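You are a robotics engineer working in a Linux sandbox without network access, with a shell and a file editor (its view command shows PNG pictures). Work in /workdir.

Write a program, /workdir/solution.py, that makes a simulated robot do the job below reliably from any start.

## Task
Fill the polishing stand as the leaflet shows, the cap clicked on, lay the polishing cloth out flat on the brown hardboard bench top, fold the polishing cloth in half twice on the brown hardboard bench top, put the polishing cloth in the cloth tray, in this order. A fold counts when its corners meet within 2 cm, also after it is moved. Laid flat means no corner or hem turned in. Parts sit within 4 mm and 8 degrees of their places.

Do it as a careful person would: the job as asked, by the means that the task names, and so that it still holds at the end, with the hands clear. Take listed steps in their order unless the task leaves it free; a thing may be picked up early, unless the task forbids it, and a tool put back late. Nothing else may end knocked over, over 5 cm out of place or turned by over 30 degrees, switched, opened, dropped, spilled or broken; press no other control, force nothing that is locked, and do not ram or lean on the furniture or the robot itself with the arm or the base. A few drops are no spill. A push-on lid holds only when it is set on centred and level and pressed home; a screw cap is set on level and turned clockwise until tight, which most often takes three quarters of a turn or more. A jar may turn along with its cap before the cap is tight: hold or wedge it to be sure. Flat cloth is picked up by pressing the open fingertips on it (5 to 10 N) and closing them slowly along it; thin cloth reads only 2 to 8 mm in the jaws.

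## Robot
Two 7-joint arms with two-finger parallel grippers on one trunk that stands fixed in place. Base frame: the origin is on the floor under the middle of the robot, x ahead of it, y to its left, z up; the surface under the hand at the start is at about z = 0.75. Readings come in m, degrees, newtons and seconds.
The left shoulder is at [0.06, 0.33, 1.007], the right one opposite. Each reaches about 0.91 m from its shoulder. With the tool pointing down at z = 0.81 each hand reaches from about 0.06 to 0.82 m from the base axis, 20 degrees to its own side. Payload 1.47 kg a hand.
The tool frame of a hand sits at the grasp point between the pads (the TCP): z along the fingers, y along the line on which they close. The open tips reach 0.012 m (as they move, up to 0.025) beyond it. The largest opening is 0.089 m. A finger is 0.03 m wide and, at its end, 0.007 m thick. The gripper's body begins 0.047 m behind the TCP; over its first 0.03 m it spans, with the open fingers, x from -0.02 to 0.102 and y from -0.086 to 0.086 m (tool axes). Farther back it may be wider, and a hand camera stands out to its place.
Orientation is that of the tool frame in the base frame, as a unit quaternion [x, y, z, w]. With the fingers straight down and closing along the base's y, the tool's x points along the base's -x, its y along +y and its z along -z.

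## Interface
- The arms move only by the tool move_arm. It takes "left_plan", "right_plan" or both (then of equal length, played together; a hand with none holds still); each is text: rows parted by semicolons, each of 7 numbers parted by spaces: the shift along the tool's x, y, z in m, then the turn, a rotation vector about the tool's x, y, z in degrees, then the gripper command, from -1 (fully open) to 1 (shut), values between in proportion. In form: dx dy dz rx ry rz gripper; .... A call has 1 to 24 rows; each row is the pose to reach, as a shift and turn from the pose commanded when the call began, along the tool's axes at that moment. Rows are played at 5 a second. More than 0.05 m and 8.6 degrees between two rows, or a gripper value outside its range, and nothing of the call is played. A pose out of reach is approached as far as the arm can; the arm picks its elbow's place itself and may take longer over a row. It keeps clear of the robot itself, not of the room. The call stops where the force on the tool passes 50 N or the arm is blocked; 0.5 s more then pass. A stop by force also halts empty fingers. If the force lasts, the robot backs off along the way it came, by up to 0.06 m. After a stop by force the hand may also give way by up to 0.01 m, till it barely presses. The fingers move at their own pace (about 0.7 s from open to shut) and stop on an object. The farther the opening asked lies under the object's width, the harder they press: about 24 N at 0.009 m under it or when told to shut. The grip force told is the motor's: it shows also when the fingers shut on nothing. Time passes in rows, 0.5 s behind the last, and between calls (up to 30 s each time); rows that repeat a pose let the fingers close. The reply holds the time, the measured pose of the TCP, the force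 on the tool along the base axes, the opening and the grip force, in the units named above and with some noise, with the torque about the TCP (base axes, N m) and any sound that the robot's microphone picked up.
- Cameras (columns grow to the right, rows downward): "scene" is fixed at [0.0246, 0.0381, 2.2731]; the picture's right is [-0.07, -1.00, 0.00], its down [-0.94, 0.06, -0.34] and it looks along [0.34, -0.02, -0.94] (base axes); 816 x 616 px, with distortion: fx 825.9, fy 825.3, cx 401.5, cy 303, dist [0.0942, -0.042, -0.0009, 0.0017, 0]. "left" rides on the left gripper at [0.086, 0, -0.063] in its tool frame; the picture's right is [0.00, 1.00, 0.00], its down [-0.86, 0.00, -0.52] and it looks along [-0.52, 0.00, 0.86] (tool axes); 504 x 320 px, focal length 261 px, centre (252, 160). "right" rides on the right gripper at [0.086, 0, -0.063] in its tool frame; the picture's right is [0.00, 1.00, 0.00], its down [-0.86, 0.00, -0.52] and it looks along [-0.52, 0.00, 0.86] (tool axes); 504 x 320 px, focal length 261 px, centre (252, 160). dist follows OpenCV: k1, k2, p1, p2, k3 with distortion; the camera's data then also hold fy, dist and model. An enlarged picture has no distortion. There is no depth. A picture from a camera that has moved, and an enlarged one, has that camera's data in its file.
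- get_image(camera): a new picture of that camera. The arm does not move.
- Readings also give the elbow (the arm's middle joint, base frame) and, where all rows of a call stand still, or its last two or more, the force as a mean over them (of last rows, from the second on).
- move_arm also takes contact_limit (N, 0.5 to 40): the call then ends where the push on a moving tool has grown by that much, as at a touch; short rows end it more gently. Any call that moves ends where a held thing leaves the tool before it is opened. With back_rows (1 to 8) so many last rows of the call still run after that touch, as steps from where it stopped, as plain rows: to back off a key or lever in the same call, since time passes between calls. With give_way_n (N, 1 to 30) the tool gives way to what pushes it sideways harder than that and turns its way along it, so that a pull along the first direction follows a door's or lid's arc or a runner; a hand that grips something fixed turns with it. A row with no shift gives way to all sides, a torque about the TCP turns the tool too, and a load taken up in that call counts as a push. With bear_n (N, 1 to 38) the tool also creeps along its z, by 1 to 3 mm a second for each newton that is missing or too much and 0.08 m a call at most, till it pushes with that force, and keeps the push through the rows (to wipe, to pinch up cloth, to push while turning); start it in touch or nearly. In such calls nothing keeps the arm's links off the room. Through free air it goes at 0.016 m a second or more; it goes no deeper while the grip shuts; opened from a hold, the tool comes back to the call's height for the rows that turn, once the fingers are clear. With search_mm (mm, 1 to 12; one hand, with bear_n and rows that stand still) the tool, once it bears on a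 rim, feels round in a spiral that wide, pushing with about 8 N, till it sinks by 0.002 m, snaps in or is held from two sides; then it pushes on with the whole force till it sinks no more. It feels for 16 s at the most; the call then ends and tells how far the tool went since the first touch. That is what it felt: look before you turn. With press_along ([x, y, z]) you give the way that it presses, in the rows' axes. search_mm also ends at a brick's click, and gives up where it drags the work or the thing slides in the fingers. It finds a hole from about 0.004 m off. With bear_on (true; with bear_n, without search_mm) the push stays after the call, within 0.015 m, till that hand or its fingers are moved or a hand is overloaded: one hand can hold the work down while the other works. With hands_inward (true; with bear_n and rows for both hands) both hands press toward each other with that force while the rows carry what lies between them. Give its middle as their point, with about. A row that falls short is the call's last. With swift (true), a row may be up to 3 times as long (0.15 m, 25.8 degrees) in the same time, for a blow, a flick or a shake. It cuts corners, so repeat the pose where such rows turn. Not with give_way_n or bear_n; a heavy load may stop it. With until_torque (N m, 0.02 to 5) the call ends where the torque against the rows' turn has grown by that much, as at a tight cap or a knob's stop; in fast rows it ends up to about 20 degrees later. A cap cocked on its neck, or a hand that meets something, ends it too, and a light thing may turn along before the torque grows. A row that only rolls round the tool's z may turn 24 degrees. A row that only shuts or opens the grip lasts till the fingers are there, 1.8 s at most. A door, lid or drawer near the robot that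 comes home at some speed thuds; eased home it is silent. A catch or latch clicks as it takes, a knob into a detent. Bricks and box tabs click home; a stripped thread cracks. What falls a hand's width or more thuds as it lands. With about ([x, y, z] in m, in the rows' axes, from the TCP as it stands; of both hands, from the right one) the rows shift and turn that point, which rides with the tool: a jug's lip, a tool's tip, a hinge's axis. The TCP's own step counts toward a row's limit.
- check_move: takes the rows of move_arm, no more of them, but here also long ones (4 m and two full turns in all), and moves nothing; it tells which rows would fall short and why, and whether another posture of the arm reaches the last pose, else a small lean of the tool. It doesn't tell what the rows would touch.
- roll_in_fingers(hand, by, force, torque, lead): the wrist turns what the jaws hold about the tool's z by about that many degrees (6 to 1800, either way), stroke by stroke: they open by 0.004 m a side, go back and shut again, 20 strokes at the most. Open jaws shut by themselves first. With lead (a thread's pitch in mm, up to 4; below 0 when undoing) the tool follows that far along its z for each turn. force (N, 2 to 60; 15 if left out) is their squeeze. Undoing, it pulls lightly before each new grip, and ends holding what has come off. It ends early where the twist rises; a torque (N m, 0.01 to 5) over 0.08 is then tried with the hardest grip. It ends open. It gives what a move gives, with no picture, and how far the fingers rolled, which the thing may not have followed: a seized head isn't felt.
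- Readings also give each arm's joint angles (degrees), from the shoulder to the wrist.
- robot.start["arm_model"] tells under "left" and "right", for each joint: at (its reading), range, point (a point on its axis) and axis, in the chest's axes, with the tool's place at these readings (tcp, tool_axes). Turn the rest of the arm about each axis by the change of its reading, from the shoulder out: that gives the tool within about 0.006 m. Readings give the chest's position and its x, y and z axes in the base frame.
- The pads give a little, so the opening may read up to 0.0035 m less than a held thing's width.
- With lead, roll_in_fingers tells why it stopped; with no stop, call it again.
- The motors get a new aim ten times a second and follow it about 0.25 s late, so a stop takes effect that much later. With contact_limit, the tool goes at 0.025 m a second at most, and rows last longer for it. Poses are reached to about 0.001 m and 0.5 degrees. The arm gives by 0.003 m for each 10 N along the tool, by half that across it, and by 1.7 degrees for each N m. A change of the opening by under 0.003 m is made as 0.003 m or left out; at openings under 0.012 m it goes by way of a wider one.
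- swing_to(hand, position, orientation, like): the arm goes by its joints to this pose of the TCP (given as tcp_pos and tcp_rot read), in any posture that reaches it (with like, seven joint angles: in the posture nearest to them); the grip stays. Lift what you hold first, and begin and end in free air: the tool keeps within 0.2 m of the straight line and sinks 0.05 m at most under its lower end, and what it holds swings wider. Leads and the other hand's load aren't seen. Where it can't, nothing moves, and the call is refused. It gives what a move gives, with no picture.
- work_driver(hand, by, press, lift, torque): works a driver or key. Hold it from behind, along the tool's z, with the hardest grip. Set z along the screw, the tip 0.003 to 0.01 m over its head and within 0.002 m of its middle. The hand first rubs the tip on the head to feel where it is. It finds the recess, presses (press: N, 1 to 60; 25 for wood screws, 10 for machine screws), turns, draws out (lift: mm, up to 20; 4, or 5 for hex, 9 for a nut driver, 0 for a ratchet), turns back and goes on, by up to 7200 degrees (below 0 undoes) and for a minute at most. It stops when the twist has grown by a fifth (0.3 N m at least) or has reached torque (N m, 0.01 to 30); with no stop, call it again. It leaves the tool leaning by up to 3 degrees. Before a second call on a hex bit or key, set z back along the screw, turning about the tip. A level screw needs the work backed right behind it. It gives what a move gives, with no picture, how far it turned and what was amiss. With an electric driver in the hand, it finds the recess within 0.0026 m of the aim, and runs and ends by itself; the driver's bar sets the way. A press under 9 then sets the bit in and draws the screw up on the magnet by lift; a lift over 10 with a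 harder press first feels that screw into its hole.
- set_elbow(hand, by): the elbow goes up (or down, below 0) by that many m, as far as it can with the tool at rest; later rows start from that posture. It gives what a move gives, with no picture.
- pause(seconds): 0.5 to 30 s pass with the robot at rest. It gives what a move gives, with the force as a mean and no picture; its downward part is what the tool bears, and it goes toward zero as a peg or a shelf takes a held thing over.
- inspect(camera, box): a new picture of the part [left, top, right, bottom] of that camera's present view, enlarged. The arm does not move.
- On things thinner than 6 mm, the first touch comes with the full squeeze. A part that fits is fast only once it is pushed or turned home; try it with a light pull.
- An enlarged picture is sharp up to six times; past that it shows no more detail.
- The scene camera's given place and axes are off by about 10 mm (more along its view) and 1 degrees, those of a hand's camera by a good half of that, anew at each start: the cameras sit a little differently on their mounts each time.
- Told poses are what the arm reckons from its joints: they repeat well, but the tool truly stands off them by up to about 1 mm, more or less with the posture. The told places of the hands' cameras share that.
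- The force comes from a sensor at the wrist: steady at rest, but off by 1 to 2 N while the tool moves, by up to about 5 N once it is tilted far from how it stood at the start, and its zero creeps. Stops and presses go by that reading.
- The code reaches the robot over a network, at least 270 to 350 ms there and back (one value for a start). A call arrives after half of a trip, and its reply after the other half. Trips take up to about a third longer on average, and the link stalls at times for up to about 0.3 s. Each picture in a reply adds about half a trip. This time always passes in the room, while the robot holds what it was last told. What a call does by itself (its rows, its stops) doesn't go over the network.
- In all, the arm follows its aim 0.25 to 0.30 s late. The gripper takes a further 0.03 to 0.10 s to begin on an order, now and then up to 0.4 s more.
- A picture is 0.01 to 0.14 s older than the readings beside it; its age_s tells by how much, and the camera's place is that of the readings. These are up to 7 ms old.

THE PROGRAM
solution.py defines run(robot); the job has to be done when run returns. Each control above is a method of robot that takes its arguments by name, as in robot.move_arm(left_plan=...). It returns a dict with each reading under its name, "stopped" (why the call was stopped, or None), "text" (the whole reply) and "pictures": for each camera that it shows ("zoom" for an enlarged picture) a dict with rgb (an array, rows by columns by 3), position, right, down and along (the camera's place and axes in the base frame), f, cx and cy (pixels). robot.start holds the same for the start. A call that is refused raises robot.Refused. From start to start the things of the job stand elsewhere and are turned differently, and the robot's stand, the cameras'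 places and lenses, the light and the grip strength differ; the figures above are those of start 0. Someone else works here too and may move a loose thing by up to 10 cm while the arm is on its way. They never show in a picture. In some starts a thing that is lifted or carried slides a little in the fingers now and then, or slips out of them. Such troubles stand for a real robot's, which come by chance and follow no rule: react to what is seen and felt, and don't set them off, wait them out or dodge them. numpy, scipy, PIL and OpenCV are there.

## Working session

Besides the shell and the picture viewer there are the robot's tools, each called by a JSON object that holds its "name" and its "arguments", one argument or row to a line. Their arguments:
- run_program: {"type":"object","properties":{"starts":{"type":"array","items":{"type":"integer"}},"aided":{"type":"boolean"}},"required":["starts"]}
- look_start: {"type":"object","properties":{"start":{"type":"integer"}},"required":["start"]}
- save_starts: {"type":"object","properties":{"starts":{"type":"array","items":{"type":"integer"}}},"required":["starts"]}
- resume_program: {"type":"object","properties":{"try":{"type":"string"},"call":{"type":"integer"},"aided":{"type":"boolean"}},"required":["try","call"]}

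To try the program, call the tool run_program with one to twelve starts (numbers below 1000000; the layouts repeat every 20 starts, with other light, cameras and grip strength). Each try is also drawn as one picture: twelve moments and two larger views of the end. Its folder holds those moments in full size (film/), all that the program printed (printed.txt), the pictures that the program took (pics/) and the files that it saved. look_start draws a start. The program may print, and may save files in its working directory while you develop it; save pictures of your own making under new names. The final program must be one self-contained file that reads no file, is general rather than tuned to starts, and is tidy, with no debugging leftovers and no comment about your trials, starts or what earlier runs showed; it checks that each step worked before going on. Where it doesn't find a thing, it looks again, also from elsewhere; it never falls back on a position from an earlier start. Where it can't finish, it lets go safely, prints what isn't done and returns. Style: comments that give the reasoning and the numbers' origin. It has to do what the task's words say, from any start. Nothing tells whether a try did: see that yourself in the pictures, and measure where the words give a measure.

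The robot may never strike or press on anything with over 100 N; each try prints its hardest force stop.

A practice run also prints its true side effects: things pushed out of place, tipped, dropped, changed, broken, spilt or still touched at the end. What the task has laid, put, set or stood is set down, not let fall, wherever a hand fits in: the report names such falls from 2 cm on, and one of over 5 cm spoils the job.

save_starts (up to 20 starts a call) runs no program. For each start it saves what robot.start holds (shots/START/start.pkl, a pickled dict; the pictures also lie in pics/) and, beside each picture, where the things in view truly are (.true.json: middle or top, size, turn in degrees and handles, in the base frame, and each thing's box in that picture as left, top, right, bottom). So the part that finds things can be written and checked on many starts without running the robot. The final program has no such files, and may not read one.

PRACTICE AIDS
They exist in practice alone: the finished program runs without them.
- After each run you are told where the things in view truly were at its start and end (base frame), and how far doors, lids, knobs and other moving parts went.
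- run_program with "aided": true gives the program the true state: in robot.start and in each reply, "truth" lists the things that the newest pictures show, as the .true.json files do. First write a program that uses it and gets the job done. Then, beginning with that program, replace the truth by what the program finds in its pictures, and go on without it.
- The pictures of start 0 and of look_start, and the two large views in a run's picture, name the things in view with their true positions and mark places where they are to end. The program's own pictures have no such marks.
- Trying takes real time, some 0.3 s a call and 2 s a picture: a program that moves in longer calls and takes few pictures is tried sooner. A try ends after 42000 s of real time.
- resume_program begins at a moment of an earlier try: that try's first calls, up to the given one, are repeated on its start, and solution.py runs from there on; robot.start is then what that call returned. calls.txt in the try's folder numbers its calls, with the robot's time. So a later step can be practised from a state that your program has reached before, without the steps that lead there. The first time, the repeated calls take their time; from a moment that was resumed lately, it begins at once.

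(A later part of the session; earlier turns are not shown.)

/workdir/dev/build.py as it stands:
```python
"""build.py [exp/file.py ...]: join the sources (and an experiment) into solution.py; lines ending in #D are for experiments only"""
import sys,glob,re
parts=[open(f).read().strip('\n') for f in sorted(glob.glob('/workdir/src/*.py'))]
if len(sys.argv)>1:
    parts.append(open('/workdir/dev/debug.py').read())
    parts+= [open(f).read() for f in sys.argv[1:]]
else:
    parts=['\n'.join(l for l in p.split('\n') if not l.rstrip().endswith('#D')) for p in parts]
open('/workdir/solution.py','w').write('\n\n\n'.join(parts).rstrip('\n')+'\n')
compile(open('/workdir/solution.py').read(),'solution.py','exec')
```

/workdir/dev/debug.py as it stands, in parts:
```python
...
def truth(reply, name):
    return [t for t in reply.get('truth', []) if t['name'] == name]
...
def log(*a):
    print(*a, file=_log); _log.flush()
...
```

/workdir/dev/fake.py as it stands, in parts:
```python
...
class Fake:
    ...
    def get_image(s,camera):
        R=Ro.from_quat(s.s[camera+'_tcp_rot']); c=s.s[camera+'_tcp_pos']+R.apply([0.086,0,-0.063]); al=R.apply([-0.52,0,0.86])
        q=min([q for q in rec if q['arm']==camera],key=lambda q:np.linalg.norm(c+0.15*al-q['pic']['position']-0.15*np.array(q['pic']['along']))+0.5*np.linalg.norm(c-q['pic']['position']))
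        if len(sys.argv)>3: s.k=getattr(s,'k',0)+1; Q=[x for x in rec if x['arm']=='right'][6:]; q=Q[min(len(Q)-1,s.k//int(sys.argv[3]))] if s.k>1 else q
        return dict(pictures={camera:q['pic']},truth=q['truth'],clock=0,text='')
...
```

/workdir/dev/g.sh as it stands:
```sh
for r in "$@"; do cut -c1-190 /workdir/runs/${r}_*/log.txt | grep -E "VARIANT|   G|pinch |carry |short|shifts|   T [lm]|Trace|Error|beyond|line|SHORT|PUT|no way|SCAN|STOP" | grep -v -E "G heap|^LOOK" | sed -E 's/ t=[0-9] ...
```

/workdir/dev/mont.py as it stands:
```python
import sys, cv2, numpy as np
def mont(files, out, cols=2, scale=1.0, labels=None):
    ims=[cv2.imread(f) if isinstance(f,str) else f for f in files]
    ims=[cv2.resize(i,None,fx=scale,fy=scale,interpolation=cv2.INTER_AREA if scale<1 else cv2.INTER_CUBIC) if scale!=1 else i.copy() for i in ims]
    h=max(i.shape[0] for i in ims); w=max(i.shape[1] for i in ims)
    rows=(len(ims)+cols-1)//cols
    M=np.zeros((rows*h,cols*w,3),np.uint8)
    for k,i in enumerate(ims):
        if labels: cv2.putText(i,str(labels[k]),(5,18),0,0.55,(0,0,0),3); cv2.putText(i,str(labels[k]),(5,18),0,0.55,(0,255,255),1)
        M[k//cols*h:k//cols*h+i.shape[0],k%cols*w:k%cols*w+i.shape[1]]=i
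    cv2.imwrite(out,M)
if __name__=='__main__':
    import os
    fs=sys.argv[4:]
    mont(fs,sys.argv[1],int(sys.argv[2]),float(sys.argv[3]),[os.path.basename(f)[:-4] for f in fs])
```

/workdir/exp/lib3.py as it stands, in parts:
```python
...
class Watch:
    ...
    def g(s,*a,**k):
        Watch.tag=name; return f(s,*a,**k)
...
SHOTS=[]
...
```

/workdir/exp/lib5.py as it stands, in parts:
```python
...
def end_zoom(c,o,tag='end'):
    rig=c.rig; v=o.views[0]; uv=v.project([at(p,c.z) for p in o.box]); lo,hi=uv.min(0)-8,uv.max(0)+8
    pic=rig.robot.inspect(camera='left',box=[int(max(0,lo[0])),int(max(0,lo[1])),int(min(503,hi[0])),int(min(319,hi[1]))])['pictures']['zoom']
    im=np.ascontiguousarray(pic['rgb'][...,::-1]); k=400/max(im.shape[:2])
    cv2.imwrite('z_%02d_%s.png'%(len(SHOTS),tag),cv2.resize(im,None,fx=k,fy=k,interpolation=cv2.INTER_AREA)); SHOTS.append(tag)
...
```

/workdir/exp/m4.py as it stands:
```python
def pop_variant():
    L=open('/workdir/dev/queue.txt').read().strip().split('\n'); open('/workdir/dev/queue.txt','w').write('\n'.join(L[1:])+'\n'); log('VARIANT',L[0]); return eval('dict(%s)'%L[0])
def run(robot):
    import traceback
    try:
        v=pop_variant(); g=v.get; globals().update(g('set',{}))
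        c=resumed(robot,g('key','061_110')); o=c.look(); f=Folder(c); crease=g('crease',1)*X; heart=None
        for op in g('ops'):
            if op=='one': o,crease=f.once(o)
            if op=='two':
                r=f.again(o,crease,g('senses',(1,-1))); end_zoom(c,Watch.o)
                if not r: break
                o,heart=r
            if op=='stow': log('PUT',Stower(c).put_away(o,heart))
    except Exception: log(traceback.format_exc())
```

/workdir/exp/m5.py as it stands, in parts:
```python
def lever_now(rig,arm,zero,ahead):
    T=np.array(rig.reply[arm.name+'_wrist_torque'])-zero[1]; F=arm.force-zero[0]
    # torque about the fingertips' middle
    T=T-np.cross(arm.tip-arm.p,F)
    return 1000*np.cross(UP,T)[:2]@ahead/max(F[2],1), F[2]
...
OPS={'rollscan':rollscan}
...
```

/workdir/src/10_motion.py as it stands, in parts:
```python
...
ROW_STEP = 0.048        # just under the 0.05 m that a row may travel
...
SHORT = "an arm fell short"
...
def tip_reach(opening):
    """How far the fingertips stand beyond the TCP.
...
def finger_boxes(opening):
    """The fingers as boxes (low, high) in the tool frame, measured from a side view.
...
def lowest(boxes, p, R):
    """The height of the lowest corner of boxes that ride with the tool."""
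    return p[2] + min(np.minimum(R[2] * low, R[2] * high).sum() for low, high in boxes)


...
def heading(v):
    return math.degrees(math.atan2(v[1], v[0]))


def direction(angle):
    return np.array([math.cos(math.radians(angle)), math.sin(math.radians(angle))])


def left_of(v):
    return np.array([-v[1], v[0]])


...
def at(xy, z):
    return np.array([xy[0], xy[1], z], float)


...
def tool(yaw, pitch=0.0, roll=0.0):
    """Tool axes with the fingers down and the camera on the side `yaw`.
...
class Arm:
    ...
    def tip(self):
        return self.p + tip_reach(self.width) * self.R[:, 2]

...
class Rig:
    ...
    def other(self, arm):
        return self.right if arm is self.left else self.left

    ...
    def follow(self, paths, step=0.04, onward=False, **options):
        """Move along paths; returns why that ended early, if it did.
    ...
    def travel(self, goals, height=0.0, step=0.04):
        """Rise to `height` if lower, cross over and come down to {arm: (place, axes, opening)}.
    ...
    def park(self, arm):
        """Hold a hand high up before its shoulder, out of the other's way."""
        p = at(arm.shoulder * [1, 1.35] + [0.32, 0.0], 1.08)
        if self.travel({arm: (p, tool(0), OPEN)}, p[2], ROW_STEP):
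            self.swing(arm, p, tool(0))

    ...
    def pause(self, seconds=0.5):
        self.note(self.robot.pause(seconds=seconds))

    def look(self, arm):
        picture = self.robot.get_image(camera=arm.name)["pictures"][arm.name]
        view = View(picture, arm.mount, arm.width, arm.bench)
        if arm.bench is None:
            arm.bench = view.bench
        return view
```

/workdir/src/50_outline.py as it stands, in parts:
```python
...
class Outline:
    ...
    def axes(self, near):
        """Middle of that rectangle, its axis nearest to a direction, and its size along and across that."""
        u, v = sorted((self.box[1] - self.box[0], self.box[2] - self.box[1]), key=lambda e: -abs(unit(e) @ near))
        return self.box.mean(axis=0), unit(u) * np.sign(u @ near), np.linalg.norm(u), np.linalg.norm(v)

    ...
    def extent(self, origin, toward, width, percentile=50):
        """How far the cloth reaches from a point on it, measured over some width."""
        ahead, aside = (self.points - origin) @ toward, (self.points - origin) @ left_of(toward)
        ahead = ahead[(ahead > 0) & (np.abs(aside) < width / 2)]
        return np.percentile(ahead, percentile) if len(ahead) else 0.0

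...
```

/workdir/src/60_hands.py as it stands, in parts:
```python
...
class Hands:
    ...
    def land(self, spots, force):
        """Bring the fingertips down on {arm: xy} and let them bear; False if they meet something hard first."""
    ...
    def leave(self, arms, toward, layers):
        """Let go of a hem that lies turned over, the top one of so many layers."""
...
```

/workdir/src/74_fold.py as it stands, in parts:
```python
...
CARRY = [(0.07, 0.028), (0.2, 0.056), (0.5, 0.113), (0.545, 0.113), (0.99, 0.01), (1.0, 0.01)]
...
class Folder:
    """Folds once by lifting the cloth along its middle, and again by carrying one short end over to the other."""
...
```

```bash
cd /workdir; sh dev/g.sh 086 087; python3 dev/mont.py /tmp/m.png 5 0.8 runs/086*/z_*.png runs/087*/z_*.png
```

```text
VARIANT ops=['film'],scan=[('left',-1,55,50,3,9,0,(20,50,34,8,50,34,0))]
  SCAN left -1 55 0.05 3 9 trim 1.0 corners [  2. 310. 319.   7.]
    SCAN w 50.6 L -5 F 9.4 h -0.8 tip 20.9 d [-2.  0.  0. -1.] z [ 4. 14.  1.  1.]
    SCAN w 19.8 L 11 F 9.1 h -0.4 tip 36.3 d [23. -4. -4. 19.] z [ 6. 15.  1.  1.]
    SCAN w 51.5 L 15 F 10.8 h -1.3 tip 25.0 d [ 6. -4. -4. 11.] z [ 1. 15.  1.  1.]
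    SCAN w 33.6 L 7 F 8.9 h -0.8 tip 27.4 d [ 9. -4. -4.  5.] z [ 1. 15.  1.  1.]
    SCAN w 7.7 L 7 F 9.2 h -0.4 tip 43.0 d [37. -4. -4. 31.] z [ 2. 15.  1.  1.]
    SCAN w 50.9 L 16 F 11.1 h -1.3 tip 24.9 d [17. -4. -4. 12.] z [ 6. 15.  1.  1.]
    SCAN w 33.9 L -2 F 10.5 h -0.8 tip 26.8 d [11. -4. -4.  4.] z [ 3. 15.  1.  1.]
    SCAN w 6.7 L 5 F 9.8 h -0.0 tip 46.4 d [41. -5. -4. 34.] z [ 2. 15.  1.  0.]
    SCAN up w 3.8 d [95.  1.  1. 69.] z [52. 16.  1. 42.]
VARIANT ops=['film'],scan=[('left',-1,0,50,3,9,0,(34,20,0,50,34,20,0))]
  SCAN left -1 0 0.05 3 9 trim 0.0 corners [  2. 310. 319.   7.]
    SCAN w 50.9 L 6 F 8.5 h 0.4 tip 21.3 d [-1.  0.  0. -1.] z [ 3. 14.  1.  1.]
    SCAN w 33.6 L -2 F 9.0 h 0.4 tip 27.2 d [-5. -5. -5. -3.] z [ 8. 15.  1.  1.]
    SCAN w 19.8 L -10 F 8.8 h 0.4 tip 36.7 d [ 7. -5. -5.  5.] z [46. 15.  1. 20.]
    SCAN w 9.0 L 1 F 9.0 h 0.3 tip 41.6 d [18. -5. -5. 10.] z [53. 15.  1. 24.]
   SHORT 0.022 ['left hand out of reach,approached as far as the arm can: row 2 (row 2: the arm is stretched; short by 0.002 m and 0.0 degrees)']
    SCAN w 50.9 L 8 F 9.8 h -0.0 tip 25.1 d [ 1. -5. -5.  4.] z [18. 15.  1.  1.]
    SCAN w 32.6 L -7 F 8.5 h 0.4 tip 25.9 d [-6. -8. -8. -3.] z [20. 15.  1.  1.]
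    SCAN w 20.8 L -15 F 8.6 h 0.6 tip 35.4 d [ 8. -8. -8.  5.] z [41. 15.  1. 10.]
    SCAN w 9.9 L -4 F 8.0 h 0.2 tip 42.7 d [17. -8. -8.  8.] z [47. 15.  1. 16.]
    SCAN up w 5.1 d [71. -5. -5. 58.] z [86. 15.  1. 62.]
```

View /tmp/m.png

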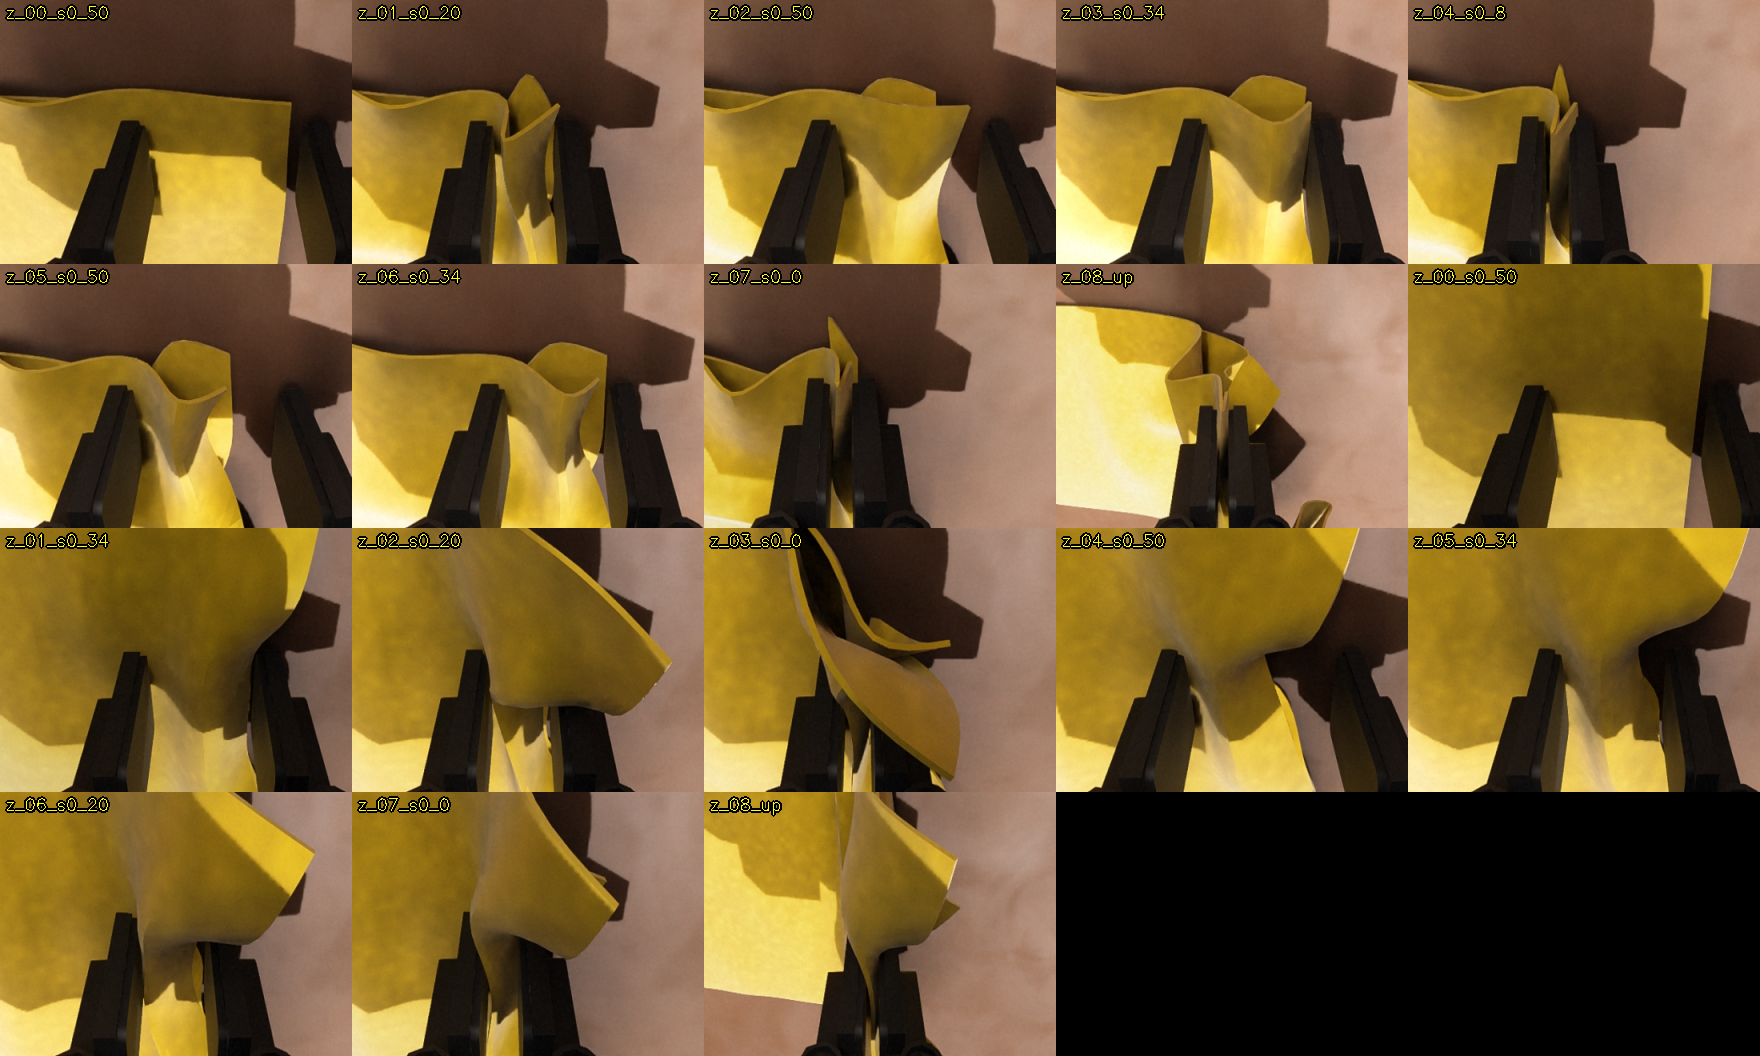

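```bash
cd /workdir && cat > exp/m6.py <<'EOF'
def xfold(c,o,g):
    """parametrised second fold"""
    hands,rig=c.hands,c.rig; f=Folder(c); Watch.tag='carry'; C0=Watch.C.copy()
    sense=g('sense',-1); arm=getattr(rig,g('arm','left' if sense<0 else 'right')); rig.park(rig.other(arm))
    m,crease,_,_=o.axes(g('crease',X)); ahead=sense*left_of(crease); m=m-g('aside',0)/1000*crease
    opening=g('op',50)/1000; beyond=g('beyond',3)/1000; press=g('press',9); target=g('lever',0); pitch=g('pitch',0); step=g('step',2.3)/1000
    start=m-ahead*o.extent(m,-ahead,0.03,90); goal=m+ahead*o.extent(m,ahead,0.03)
    xy=start+ahead*(opening/2-beyond); yaw=heading(crease)+g('yaw',0); s=np.sign(ahead@direction(yaw+90)); trim=0
    sr=lambda w:math.degrees(step/(max(w,0.012)+0.007))
    R=tool(yaw,pitch,s*sr(opening))
    rig.travel({arm:(at(xy,c.z+0.04)-tip_reach(opening)*R[:,2],R,opening)},c.z+0.14,ROW_STEP)
    rig.pause(); zero=[arm.force,arm.torque]; hands.land({arm:xy},press); notes=[]
    def level_out(w):
        nonlocal trim
        for k in range(4):
            L,F=lever_now(rig,arm,zero,ahead)
            if abs(L-target)<g('tol',8) or k==3: break
            trim+=(L-target)*1.7/55; R=tool(yaw,pitch,s*(sr(w)+trim))
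            rig.follow({arm:[(arm.tip-tip_reach(w)*R[:,2],R,None)]+[(None,None,None)]*4},onward=True,bear_n=press)
        notes.append('L%.0f/%.1f'%(L,trim))
    level_out(opening); last=opening; lift=g('lift',0)/1000
    def pose(w):
        R=tool(yaw,pitch,s*(sr(w)+trim-math.degrees(lift*np.clip((opening-w-g('after',8)/1000)/0.012,0,1)/(max(w,0.02)+0.007))))
        p=at(xy+ahead*(opening-w)*g('share',0.5)-tip_reach(w)*R[:2,2],0)
        return at(p,level-lowest(finger_boxes(w),p,R)),R,w
    for w in g('stages',(0,)):
        w=w/1000; n=max(1,int(round(abs(last-w)/g('pace',0.005)))); level=lowest(finger_boxes(last),arm.p,arm.R)
        rig.follow({arm:[pose(x) for x in [*np.linspace(last,w,n+1)[1:],w,w]]},onward=True,bear_n=press); last=w
        L,F=lever_now(rig,arm,zero,ahead); notes.append('w%.1f L%.0f F%.0f'%(1000*arm.width,L,F))
    A=np.array([ahead,left_of(ahead)]); order=np.lexsort((-C0[:,2],C0[:,:2]@ahead>m@ahead))
    def shot(tag):
        r=rig.robot.get_image(camera=arm.name); C=np.array(truth(r,'polishing cloth')[0]['own_corners'])
        cv2.imwrite('z_%02d_%s.png'%(len(SHOTS),tag),r['pictures'][arm.name]['rgb'][...,::-1]); SHOTS.append(tag)
        notes.append('| %s w%.1f d%s z%s'%(tag,1000*arm.width,np.round(1000*(C-C0)[order,:2]@ahead).astype(int).tolist(),np.round(1000*C[order[:2],2]-750).astype(int).tolist()))
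    shot('pinch')
    held,end=arm.tip[:2],goal-(opening-beyond-g('past',10)/1000)*ahead
    def cp(sh,h):
        R=tool(yaw,pitch*(1-sh),-s*g('roll',0)*np.clip((sh-0.3)/0.6,0,1)); return at(held+sh*(end-held),c.z+h)-tip_reach(0)*R[:,2],R,None
    way=[cp(*x) for x in g('carry',CARRY)]
    rig.follow({arm:way[:3]},0.02,onward=True); shot('mid')
    rig.follow({arm:way[3:]},0.02,onward=True); shot('last')
    hands.leave([arm],ahead,4); log('  SCAN',*notes); o=c.look(); end_zoom(c,o); return o
OPS['x']=xfold
EOF
cat > dev/g.sh <<'EOF'
for r in "$@"; do cut -c1-260 /workdir/runs/${r}_*/log.txt | grep -E "VARIANT|   G|pinch |carry |   T [lm]|Trace|Error|beyond|line|SHORT|PUT|no way|SCAN|STOP" | grep -v -E "G heap|^LOOK" | sed -E 's/ t=[0-9]+ n=[0-9]+//; s/whole.*//; s/, /,/g; s/VARIANT //'; done
EOF
cat > dev/queue.txt <<'EOF'
ops=['x'],lever=12
ops=['x'],beyond=-9,step=0,op=46
ops=['x'],aside=-35
ops=['x'],lever=5,lift=4
ops=['x'],stages=(34,10,50,34,0)
ops=['x'],pitch=12
EOF
python3 dev/build.py exp/lib3.py exp/lib4.py exp/lib5.py exp/m4.py exp/m5.py exp/m6.py
```

```text
(no output)
```

{"name": "resume_program", "arguments": {
  "try": "087_start110",
  "call": 293,
  "aided": true
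}}

```text
start 110: the program ran to its end; ended at 698 s after 24 calls; force stops 0; side effects: none; picture: runs/088_start110/film.png
truly, at the start (base frame, m): compound bar middle [0.548, 0.548, 0.78], turned -116.0 degrees; compound bar middle [0.422, 0.277, 0.78], turned -166.0 degrees; compound bar middle [0.479, 0.435, 0.78], turned 55.0 degrees; compound bar middle [0.529, 0.225, 0.78], turned -168.0 degrees; felt wheel middle [0.456, 0.081, 0.76], turned 175.0 degrees; felt wheel middle [0.431, 0.192, 0.76], turned -12.0 degrees; felt wheel middle [0.398, 0.381, 0.76], turned 90.0 degrees; felt wheel middle [0.486, 0.367, 0.76], turned -25.0 degrees; alloy polish middle [0.533, 0.119, 0.795], turned 154.0 degrees; polish cap middle [0.496, 0.584, 0.758], turned -37.0 degrees; polishing cloth middle [0.531, -0.022, 0.768], its own corners [[0.604, 0.062, 0.751], [0.607, -0.072, 0.751], [0.571, -0.126, 0.751], [0.371, -0.007, 0.751]], 36% lying open; brown hardboard bench top top [0.7, 0.01, 0.75], turned -90.0 degrees; polish tray top [0.639, -0.374, 0.754], turned -101.0 degrees; polishing stand middle [0.635, 0.345, 0.769], turned -90.0 degrees; leaflet middle [0.851, 0.321, 0.883], turned -88.0 degrees; cloth tray middle [0.639, -0.374, 0.765], turned -101.0 degrees
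truly, at the end (base frame, m): compound bar middle [0.667, 0.436, 0.788], turned 180.0 degrees; compound bar middle [0.667, 0.393, 0.788], turned -90.0 degrees; compound bar middle [0.667, 0.352, 0.788], turned 90.0 degrees; compound bar middle [0.666, 0.31, 0.788], turned 90.0 degrees; felt wheel middle [0.599, 0.319, 0.768], turned -127.0 degrees; felt wheel middle [0.6, 0.428, 0.768], turned 0.0 degrees; felt wheel middle [0.6, 0.374, 0.768], turned 87.0 degrees; felt wheel middle [0.599, 0.266, 0.768], turned -120.0 degrees; alloy polish middle [0.662, 0.261, 0.803], turned -119.0 degrees; polish cap middle [0.662, 0.261, 0.844], turned -79.0 degrees; polishing cloth middle [0.548, -0.095, 0.757], its own corners [[0.47, -0.179, 0.751], [0.473, -0.163, 0.752], [0.476, -0.171, 0.751], [0.582, -0.053, 0.776]], 27% lying open; brown hardboard bench top top [0.7, 0.01, 0.75], turned -90.0 degrees; polish tray top [0.639, -0.374, 0.754], turned -101.0 degrees; polishing stand middle [0.634, 0.347, 0.769], turned -91.0 degrees; cloth tray middle [0.639, -0.374, 0.765], turned -101.0 degrees
```

{"name": "resume_program", "arguments": {
  "try": "087_start110",
  "call": 293,
  "aided": true
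}}

```text
start 110: the program ran to its end; ended at 699 s after 25 calls; force stops 0; side effects: none; picture: runs/089_start110/film.png
truly, at the start (base frame, m): compound bar middle [0.548, 0.548, 0.78], turned -116.0 degrees; compound bar middle [0.422, 0.277, 0.78], turned -166.0 degrees; compound bar middle [0.479, 0.435, 0.78], turned 55.0 degrees; compound bar middle [0.529, 0.225, 0.78], turned -168.0 degrees; felt wheel middle [0.456, 0.081, 0.76], turned 175.0 degrees; felt wheel middle [0.431, 0.192, 0.76], turned -12.0 degrees; felt wheel middle [0.398, 0.381, 0.76], turned 90.0 degrees; felt wheel middle [0.486, 0.367, 0.76], turned -25.0 degrees; alloy polish middle [0.533, 0.119, 0.795], turned 154.0 degrees; polish cap middle [0.496, 0.584, 0.758], turned -37.0 degrees; polishing cloth middle [0.531, -0.022, 0.768], its own corners [[0.604, 0.062, 0.751], [0.607, -0.072, 0.751], [0.571, -0.126, 0.751], [0.371, -0.007, 0.751]], 36% lying open; brown hardboard bench top top [0.7, 0.01, 0.75], turned -90.0 degrees; polish tray top [0.639, -0.374, 0.754], turned -101.0 degrees; polishing stand middle [0.635, 0.345, 0.769], turned -90.0 degrees; leaflet middle [0.851, 0.321, 0.883], turned -88.0 degrees; cloth tray middle [0.639, -0.374, 0.765], turned -101.0 degrees
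truly, at the end (base frame, m): compound bar middle [0.667, 0.436, 0.788], turned 180.0 degrees; compound bar middle [0.667, 0.393, 0.788], turned -90.0 degrees; compound bar middle [0.667, 0.352, 0.788], turned 90.0 degrees; compound bar middle [0.666, 0.31, 0.788], turned 90.0 degrees; felt wheel middle [0.599, 0.319, 0.768], turned -127.0 degrees; felt wheel middle [0.6, 0.428, 0.768], turned 0.0 degrees; felt wheel middle [0.6, 0.374, 0.768], turned 87.0 degrees; felt wheel middle [0.599, 0.266, 0.768], turned -120.0 degrees; alloy polish middle [0.662, 0.261, 0.803], turned -119.0 degrees; polish cap middle [0.662, 0.261, 0.844], turned -79.0 degrees; polishing cloth middle [0.549, -0.074, 0.759], its own corners [[0.506, -0.052, 0.756], [0.48, -0.158, 0.764], [0.478, -0.17, 0.751], [0.493, 0.021, 0.755]], 30% lying open; brown hardboard bench top top [0.7, 0.01, 0.75], turned -90.0 degrees; polish tray top [0.639, -0.374, 0.754], turned -101.0 degrees; polishing stand middle [0.634, 0.347, 0.769], turned -91.0 degrees; cloth tray middle [0.639, -0.374, 0.765], turned -101.0 degrees
```

{"name": "resume_program", "arguments": {
  "try": "087_start110",
  "call": 293,
  "aided": true
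}}

```text
start 110: the program ran to its end; ended at 704 s after 27 calls; force stops 0; side effects: none; picture: runs/090_start110/film.png
truly, at the start (base frame, m): compound bar middle [0.548, 0.548, 0.78], turned -116.0 degrees; compound bar middle [0.422, 0.277, 0.78], turned -166.0 degrees; compound bar middle [0.479, 0.435, 0.78], turned 55.0 degrees; compound bar middle [0.529, 0.225, 0.78], turned -168.0 degrees; felt wheel middle [0.456, 0.081, 0.76], turned 175.0 degrees; felt wheel middle [0.431, 0.192, 0.76], turned -12.0 degrees; felt wheel middle [0.398, 0.381, 0.76], turned 90.0 degrees; felt wheel middle [0.486, 0.367, 0.76], turned -25.0 degrees; alloy polish middle [0.533, 0.119, 0.795], turned 154.0 degrees; polish cap middle [0.496, 0.584, 0.758], turned -37.0 degrees; polishing cloth middle [0.531, -0.022, 0.768], its own corners [[0.604, 0.062, 0.751], [0.607, -0.072, 0.751], [0.571, -0.126, 0.751], [0.371, -0.007, 0.751]], 36% lying open; brown hardboard bench top top [0.7, 0.01, 0.75], turned -90.0 degrees; polish tray top [0.639, -0.374, 0.754], turned -101.0 degrees; polishing stand middle [0.635, 0.345, 0.769], turned -90.0 degrees; leaflet middle [0.851, 0.321, 0.883], turned -88.0 degrees; cloth tray middle [0.639, -0.374, 0.765], turned -101.0 degrees
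truly, at the end (base frame, m): compound bar middle [0.667, 0.436, 0.788], turned 180.0 degrees; compound bar middle [0.667, 0.393, 0.788], turned -90.0 degrees; compound bar middle [0.667, 0.352, 0.788], turned 90.0 degrees; compound bar middle [0.666, 0.31, 0.788], turned 90.0 degrees; felt wheel middle [0.599, 0.319, 0.768], turned -127.0 degrees; felt wheel middle [0.6, 0.428, 0.768], turned 0.0 degrees; felt wheel middle [0.6, 0.374, 0.768], turned 87.0 degrees; felt wheel middle [0.599, 0.266, 0.768], turned -120.0 degrees; alloy polish middle [0.662, 0.261, 0.803], turned -119.0 degrees; polish cap middle [0.662, 0.261, 0.844], turned -79.0 degrees; polishing cloth middle [0.55, -0.101, 0.756], its own corners [[0.477, -0.189, 0.751], [0.472, -0.159, 0.754], [0.474, -0.168, 0.751], [0.549, -0.095, 0.755]], 27% lying open; brown hardboard bench top top [0.7, 0.01, 0.75], turned -90.0 degrees; polish tray top [0.639, -0.374, 0.754], turned -101.0 degrees; polishing stand middle [0.634, 0.347, 0.769], turned -91.0 degrees; cloth tray middle [0.639, -0.374, 0.765], turned -101.0 degrees
```

{"name": "resume_program", "arguments": {
  "try": "087_start110",
  "call": 293,
  "aided": true
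}}

```text
start 110: the program ran to its end; ended at 702 s after 26 calls; force stops 0; side effects: none; picture: runs/091_start110/film.png
truly, at the start (base frame, m): compound bar middle [0.548, 0.548, 0.78], turned -116.0 degrees; compound bar middle [0.422, 0.277, 0.78], turned -166.0 degrees; compound bar middle [0.479, 0.435, 0.78], turned 55.0 degrees; compound bar middle [0.529, 0.225, 0.78], turned -168.0 degrees; felt wheel middle [0.456, 0.081, 0.76], turned 175.0 degrees; felt wheel middle [0.431, 0.192, 0.76], turned -12.0 degrees; felt wheel middle [0.398, 0.381, 0.76], turned 90.0 degrees; felt wheel middle [0.486, 0.367, 0.76], turned -25.0 degrees; alloy polish middle [0.533, 0.119, 0.795], turned 154.0 degrees; polish cap middle [0.496, 0.584, 0.758], turned -37.0 degrees; polishing cloth middle [0.531, -0.022, 0.768], its own corners [[0.604, 0.062, 0.751], [0.607, -0.072, 0.751], [0.571, -0.126, 0.751], [0.371, -0.007, 0.751]], 36% lying open; brown hardboard bench top top [0.7, 0.01, 0.75], turned -90.0 degrees; polish tray top [0.639, -0.374, 0.754], turned -101.0 degrees; polishing stand middle [0.635, 0.345, 0.769], turned -90.0 degrees; leaflet middle [0.851, 0.321, 0.883], turned -88.0 degrees; cloth tray middle [0.639, -0.374, 0.765], turned -101.0 degrees
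truly, at the end (base frame, m): compound bar middle [0.667, 0.436, 0.788], turned 180.0 degrees; compound bar middle [0.667, 0.393, 0.788], turned -90.0 degrees; compound bar middle [0.667, 0.352, 0.788], turned 90.0 degrees; compound bar middle [0.666, 0.31, 0.788], turned 90.0 degrees; felt wheel middle [0.599, 0.319, 0.768], turned -127.0 degrees; felt wheel middle [0.6, 0.428, 0.768], turned 0.0 degrees; felt wheel middle [0.6, 0.374, 0.768], turned 87.0 degrees; felt wheel middle [0.599, 0.266, 0.768], turned -120.0 degrees; alloy polish middle [0.662, 0.261, 0.803], turned -119.0 degrees; polish cap middle [0.662, 0.261, 0.844], turned -79.0 degrees; polishing cloth middle [0.549, -0.119, 0.756], its own corners [[0.474, -0.209, 0.753], [0.473, -0.2, 0.752], [0.475, -0.207, 0.751], [0.507, -0.007, 0.758]], 31% lying open; brown hardboard bench top top [0.7, 0.01, 0.75], turned -90.0 degrees; polish tray top [0.639, -0.374, 0.754], turned -101.0 degrees; polishing stand middle [0.634, 0.347, 0.769], turned -91.0 degrees; cloth tray middle [0.639, -0.374, 0.765], turned -101.0 degrees
```

{"name": "resume_program", "arguments": {
  "try": "087_start110",
  "call": 293,
  "aided": true
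}}

```text
start 110: the program ran to its end; ended at 706 s after 27 calls; force stops 0; side effects: none; picture: runs/092_start110/film.png
truly, at the start (base frame, m): compound bar middle [0.548, 0.548, 0.78], turned -116.0 degrees; compound bar middle [0.422, 0.277, 0.78], turned -166.0 degrees; compound bar middle [0.479, 0.435, 0.78], turned 55.0 degrees; compound bar middle [0.529, 0.225, 0.78], turned -168.0 degrees; felt wheel middle [0.456, 0.081, 0.76], turned 175.0 degrees; felt wheel middle [0.431, 0.192, 0.76], turned -12.0 degrees; felt wheel middle [0.398, 0.381, 0.76], turned 90.0 degrees; felt wheel middle [0.486, 0.367, 0.76], turned -25.0 degrees; alloy polish middle [0.533, 0.119, 0.795], turned 154.0 degrees; polish cap middle [0.496, 0.584, 0.758], turned -37.0 degrees; polishing cloth middle [0.531, -0.022, 0.768], its own corners [[0.604, 0.062, 0.751], [0.607, -0.072, 0.751], [0.571, -0.126, 0.751], [0.371, -0.007, 0.751]], 36% lying open; brown hardboard bench top top [0.7, 0.01, 0.75], turned -90.0 degrees; polish tray top [0.639, -0.374, 0.754], turned -101.0 degrees; polishing stand middle [0.635, 0.345, 0.769], turned -90.0 degrees; leaflet middle [0.851, 0.321, 0.883], turned -88.0 degrees; cloth tray middle [0.639, -0.374, 0.765], turned -101.0 degrees
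truly, at the end (base frame, m): compound bar middle [0.667, 0.436, 0.788], turned 180.0 degrees; compound bar middle [0.667, 0.393, 0.788], turned -90.0 degrees; compound bar middle [0.667, 0.352, 0.788], turned 90.0 degrees; compound bar middle [0.666, 0.31, 0.788], turned 90.0 degrees; felt wheel middle [0.599, 0.319, 0.768], turned -127.0 degrees; felt wheel middle [0.6, 0.428, 0.768], turned 0.0 degrees; felt wheel middle [0.6, 0.374, 0.768], turned 87.0 degrees; felt wheel middle [0.599, 0.266, 0.768], turned -120.0 degrees; alloy polish middle [0.662, 0.261, 0.803], turned -119.0 degrees; polish cap middle [0.662, 0.261, 0.844], turned -79.0 degrees; polishing cloth middle [0.545, -0.106, 0.755], its own corners [[0.467, -0.183, 0.751], [0.473, -0.166, 0.752], [0.476, -0.174, 0.751], [0.475, -0.182, 0.758]], 26% lying open; brown hardboard bench top top [0.7, 0.01, 0.75], turned -90.0 degrees; polish tray top [0.639, -0.374, 0.754], turned -101.0 degrees; polishing stand middle [0.634, 0.347, 0.769], turned -91.0 degrees; cloth tray middle [0.639, -0.374, 0.765], turned -101.0 degrees
```

{"name": "resume_program", "arguments": {
  "try": "087_start110",
  "call": 293,
  "aided": true
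}}

```text
start 110: the program ran to its end; ended at 701 s after 25 calls; force stops 0; side effects: none; picture: runs/093_start110/film.png
truly, at the start (base frame, m): compound bar middle [0.548, 0.548, 0.78], turned -116.0 degrees; compound bar middle [0.422, 0.277, 0.78], turned -166.0 degrees; compound bar middle [0.479, 0.435, 0.78], turned 55.0 degrees; compound bar middle [0.529, 0.225, 0.78], turned -168.0 degrees; felt wheel middle [0.456, 0.081, 0.76], turned 175.0 degrees; felt wheel middle [0.431, 0.192, 0.76], turned -12.0 degrees; felt wheel middle [0.398, 0.381, 0.76], turned 90.0 degrees; felt wheel middle [0.486, 0.367, 0.76], turned -25.0 degrees; alloy polish middle [0.533, 0.119, 0.795], turned 154.0 degrees; polish cap middle [0.496, 0.584, 0.758], turned -37.0 degrees; polishing cloth middle [0.531, -0.022, 0.768], its own corners [[0.604, 0.062, 0.751], [0.607, -0.072, 0.751], [0.571, -0.126, 0.751], [0.371, -0.007, 0.751]], 36% lying open; brown hardboard bench top top [0.7, 0.01, 0.75], turned -90.0 degrees; polish tray top [0.639, -0.374, 0.754], turned -101.0 degrees; polishing stand middle [0.635, 0.345, 0.769], turned -90.0 degrees; leaflet middle [0.851, 0.321, 0.883], turned -88.0 degrees; cloth tray middle [0.639, -0.374, 0.765], turned -101.0 degrees
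truly, at the end (base frame, m): compound bar middle [0.667, 0.436, 0.788], turned 180.0 degrees; compound bar middle [0.667, 0.393, 0.788], turned -90.0 degrees; compound bar middle [0.667, 0.352, 0.788], turned 90.0 degrees; compound bar middle [0.666, 0.31, 0.788], turned 90.0 degrees; felt wheel middle [0.599, 0.319, 0.768], turned -127.0 degrees; felt wheel middle [0.6, 0.428, 0.768], turned 0.0 degrees; felt wheel middle [0.6, 0.374, 0.768], turned 87.0 degrees; felt wheel middle [0.599, 0.266, 0.768], turned -120.0 degrees; alloy polish middle [0.662, 0.261, 0.803], turned -119.0 degrees; polish cap middle [0.662, 0.261, 0.844], turned -79.0 degrees; polishing cloth middle [0.545, -0.103, 0.755], its own corners [[0.461, -0.181, 0.751], [0.468, -0.159, 0.752], [0.471, -0.167, 0.751], [0.529, -0.091, 0.755]], 27% lying open; brown hardboard bench top top [0.7, 0.01, 0.75], turned -90.0 degrees; polish tray top [0.639, -0.374, 0.754], turned -101.0 degrees; polishing stand middle [0.634, 0.347, 0.769], turned -91.0 degrees; cloth tray middle [0.639, -0.374, 0.765], turned -101.0 degrees
```

```bash
cd /workdir; sh dev/g.sh 088 089 090 091 092 093; python3 dev/mont.py /tmp/m.png 4 0.6 runs/08[89]*/z_*.png runs/09[0-3]*/z_*.png
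```

```text
ops=['x'],lever=12
  SCAN L16/-1.4 w5.1 L9 F9 | pinch w5.1 d[32,7,-4,-4] z[44,1] | mid w3.5 d[128,99,-2,-2] z[119,43] | last w3.5 d[279,193,1,0] z[25,28]
   G carry xy [  9.  10.  16. 155. 159. 169.] [[-30,-37,1],[-27,-21,2],[-24,-30,1],[82,89,26]] box [165. 165.]
ops=['x'],beyond=-9,step=0,op=46
  SCAN L-4/-0.7 w9.6 L-4 F9 | pinch w9.6 d[10,14,-12,-10] z[22,1] | mid w1.9 d[135,100,-8,-6] z[38,1] | last w2.9 d[202,120,-3,-1] z[16,2]
   G carry xy [ 12.  74. 109. 121. 179. 192.] [[17,38,6],[-9,-68,14],[-11,-80,1],[4,111,5]] box [175. 199.]
ops=['x'],aside=-35
   SHORT 0.032 ['left hand out of reach,approached as far as the arm can: row 6 (row 6: the arm is stretched; short by 0.005 m and 0.0 degrees)']
   SHORT 0.032 ['left hand out of reach,approached as far as the arm can: row 1 (row 1: the arm is stretched; short by 0.007 m and 0.0 degrees)']
   SHORT 0.031 ['left hand out of reach,approached as far as the arm can: row 1 (row 1: the arm is stretched; short by 0.006 m and 0.0 degrees)']
   SHORT 0.030 ['left hand out of reach,approached as far as the arm can: row 1 (row 1: the arm is stretched; short by 0.006 m and 0.0 degrees)']
   SHORT 0.030 ['left hand out of reach,approached as far as the arm can: row 1 (row 1: the arm is stretched; short by 0.006 m and 0.0 degrees)']
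  SCAN L-7/-0.4 w7.0 L7 F9 | pinch w7.0 d[-2,0,-8,-8] z[1,1] | mid w3.8 d[115,144,-6,-6] z[107,72] | last w4.5 d[234,235,-3,-3] z[37,5]
   G carry xy [  9.  21.  30. 100. 105. 118.] [[-16,-36,1],[-21,-6,4],[-19,-15,1],[56,58,5]] box [166. 165.]
ops=['x'],lever=5,lift=4
  SCAN L10/-1.2 w5.1 L7 F10 | pinch w5.1 d[3,-1,-7,-7] z[3,1] | mid w2.6 d[124,66,-6,-7] z[106,2] | last w2.6 d[248,109,-1,-2] z[7,7]
   G carry xy [  2.   7.   9. 196. 203. 205.] [[-8,-53,3],[-9,-44,2],[-7,-51,1],[25,149,8]] box [173. 220.]
ops=['x'],stages=(34,10,50,34,0)
  SCAN L-1/-0.6 w33.6 L2 F10 w9.9 L3 F10 w51.2 L16 F10 w33.9 L17 F8 w7.7 L10 F8 | pinch w7.7 d[11,6,-7,-7] z[36,14] | mid w6.4 d[144,131,1,1] z[130,113] | last w6.7 d[266,246,4,3] z[34,28]
   G carry xy [ 8.  8.  9. 13. 16. 18.] [[-6,-7,1],[0,10,2],[3,2,1],[2,-6,8]] box [167. 159.]
ops=['x'],pitch=12
  SCAN L-3/-1.6 w7.0 L6 F10 | pinch w7.0 d[6,2,-8,-8] z[6,1] | mid w6.4 d[128,114,-8,-8] z[119,77] | last w6.7 d[257,229,-3,-4] z[29,11]
   G carry xy [  9.  17.  23.  91.  96. 113.] [[-21,-32,1],[-14,-10,2],[-11,-18,1],[47,58,5]] box [167. 169.]
```

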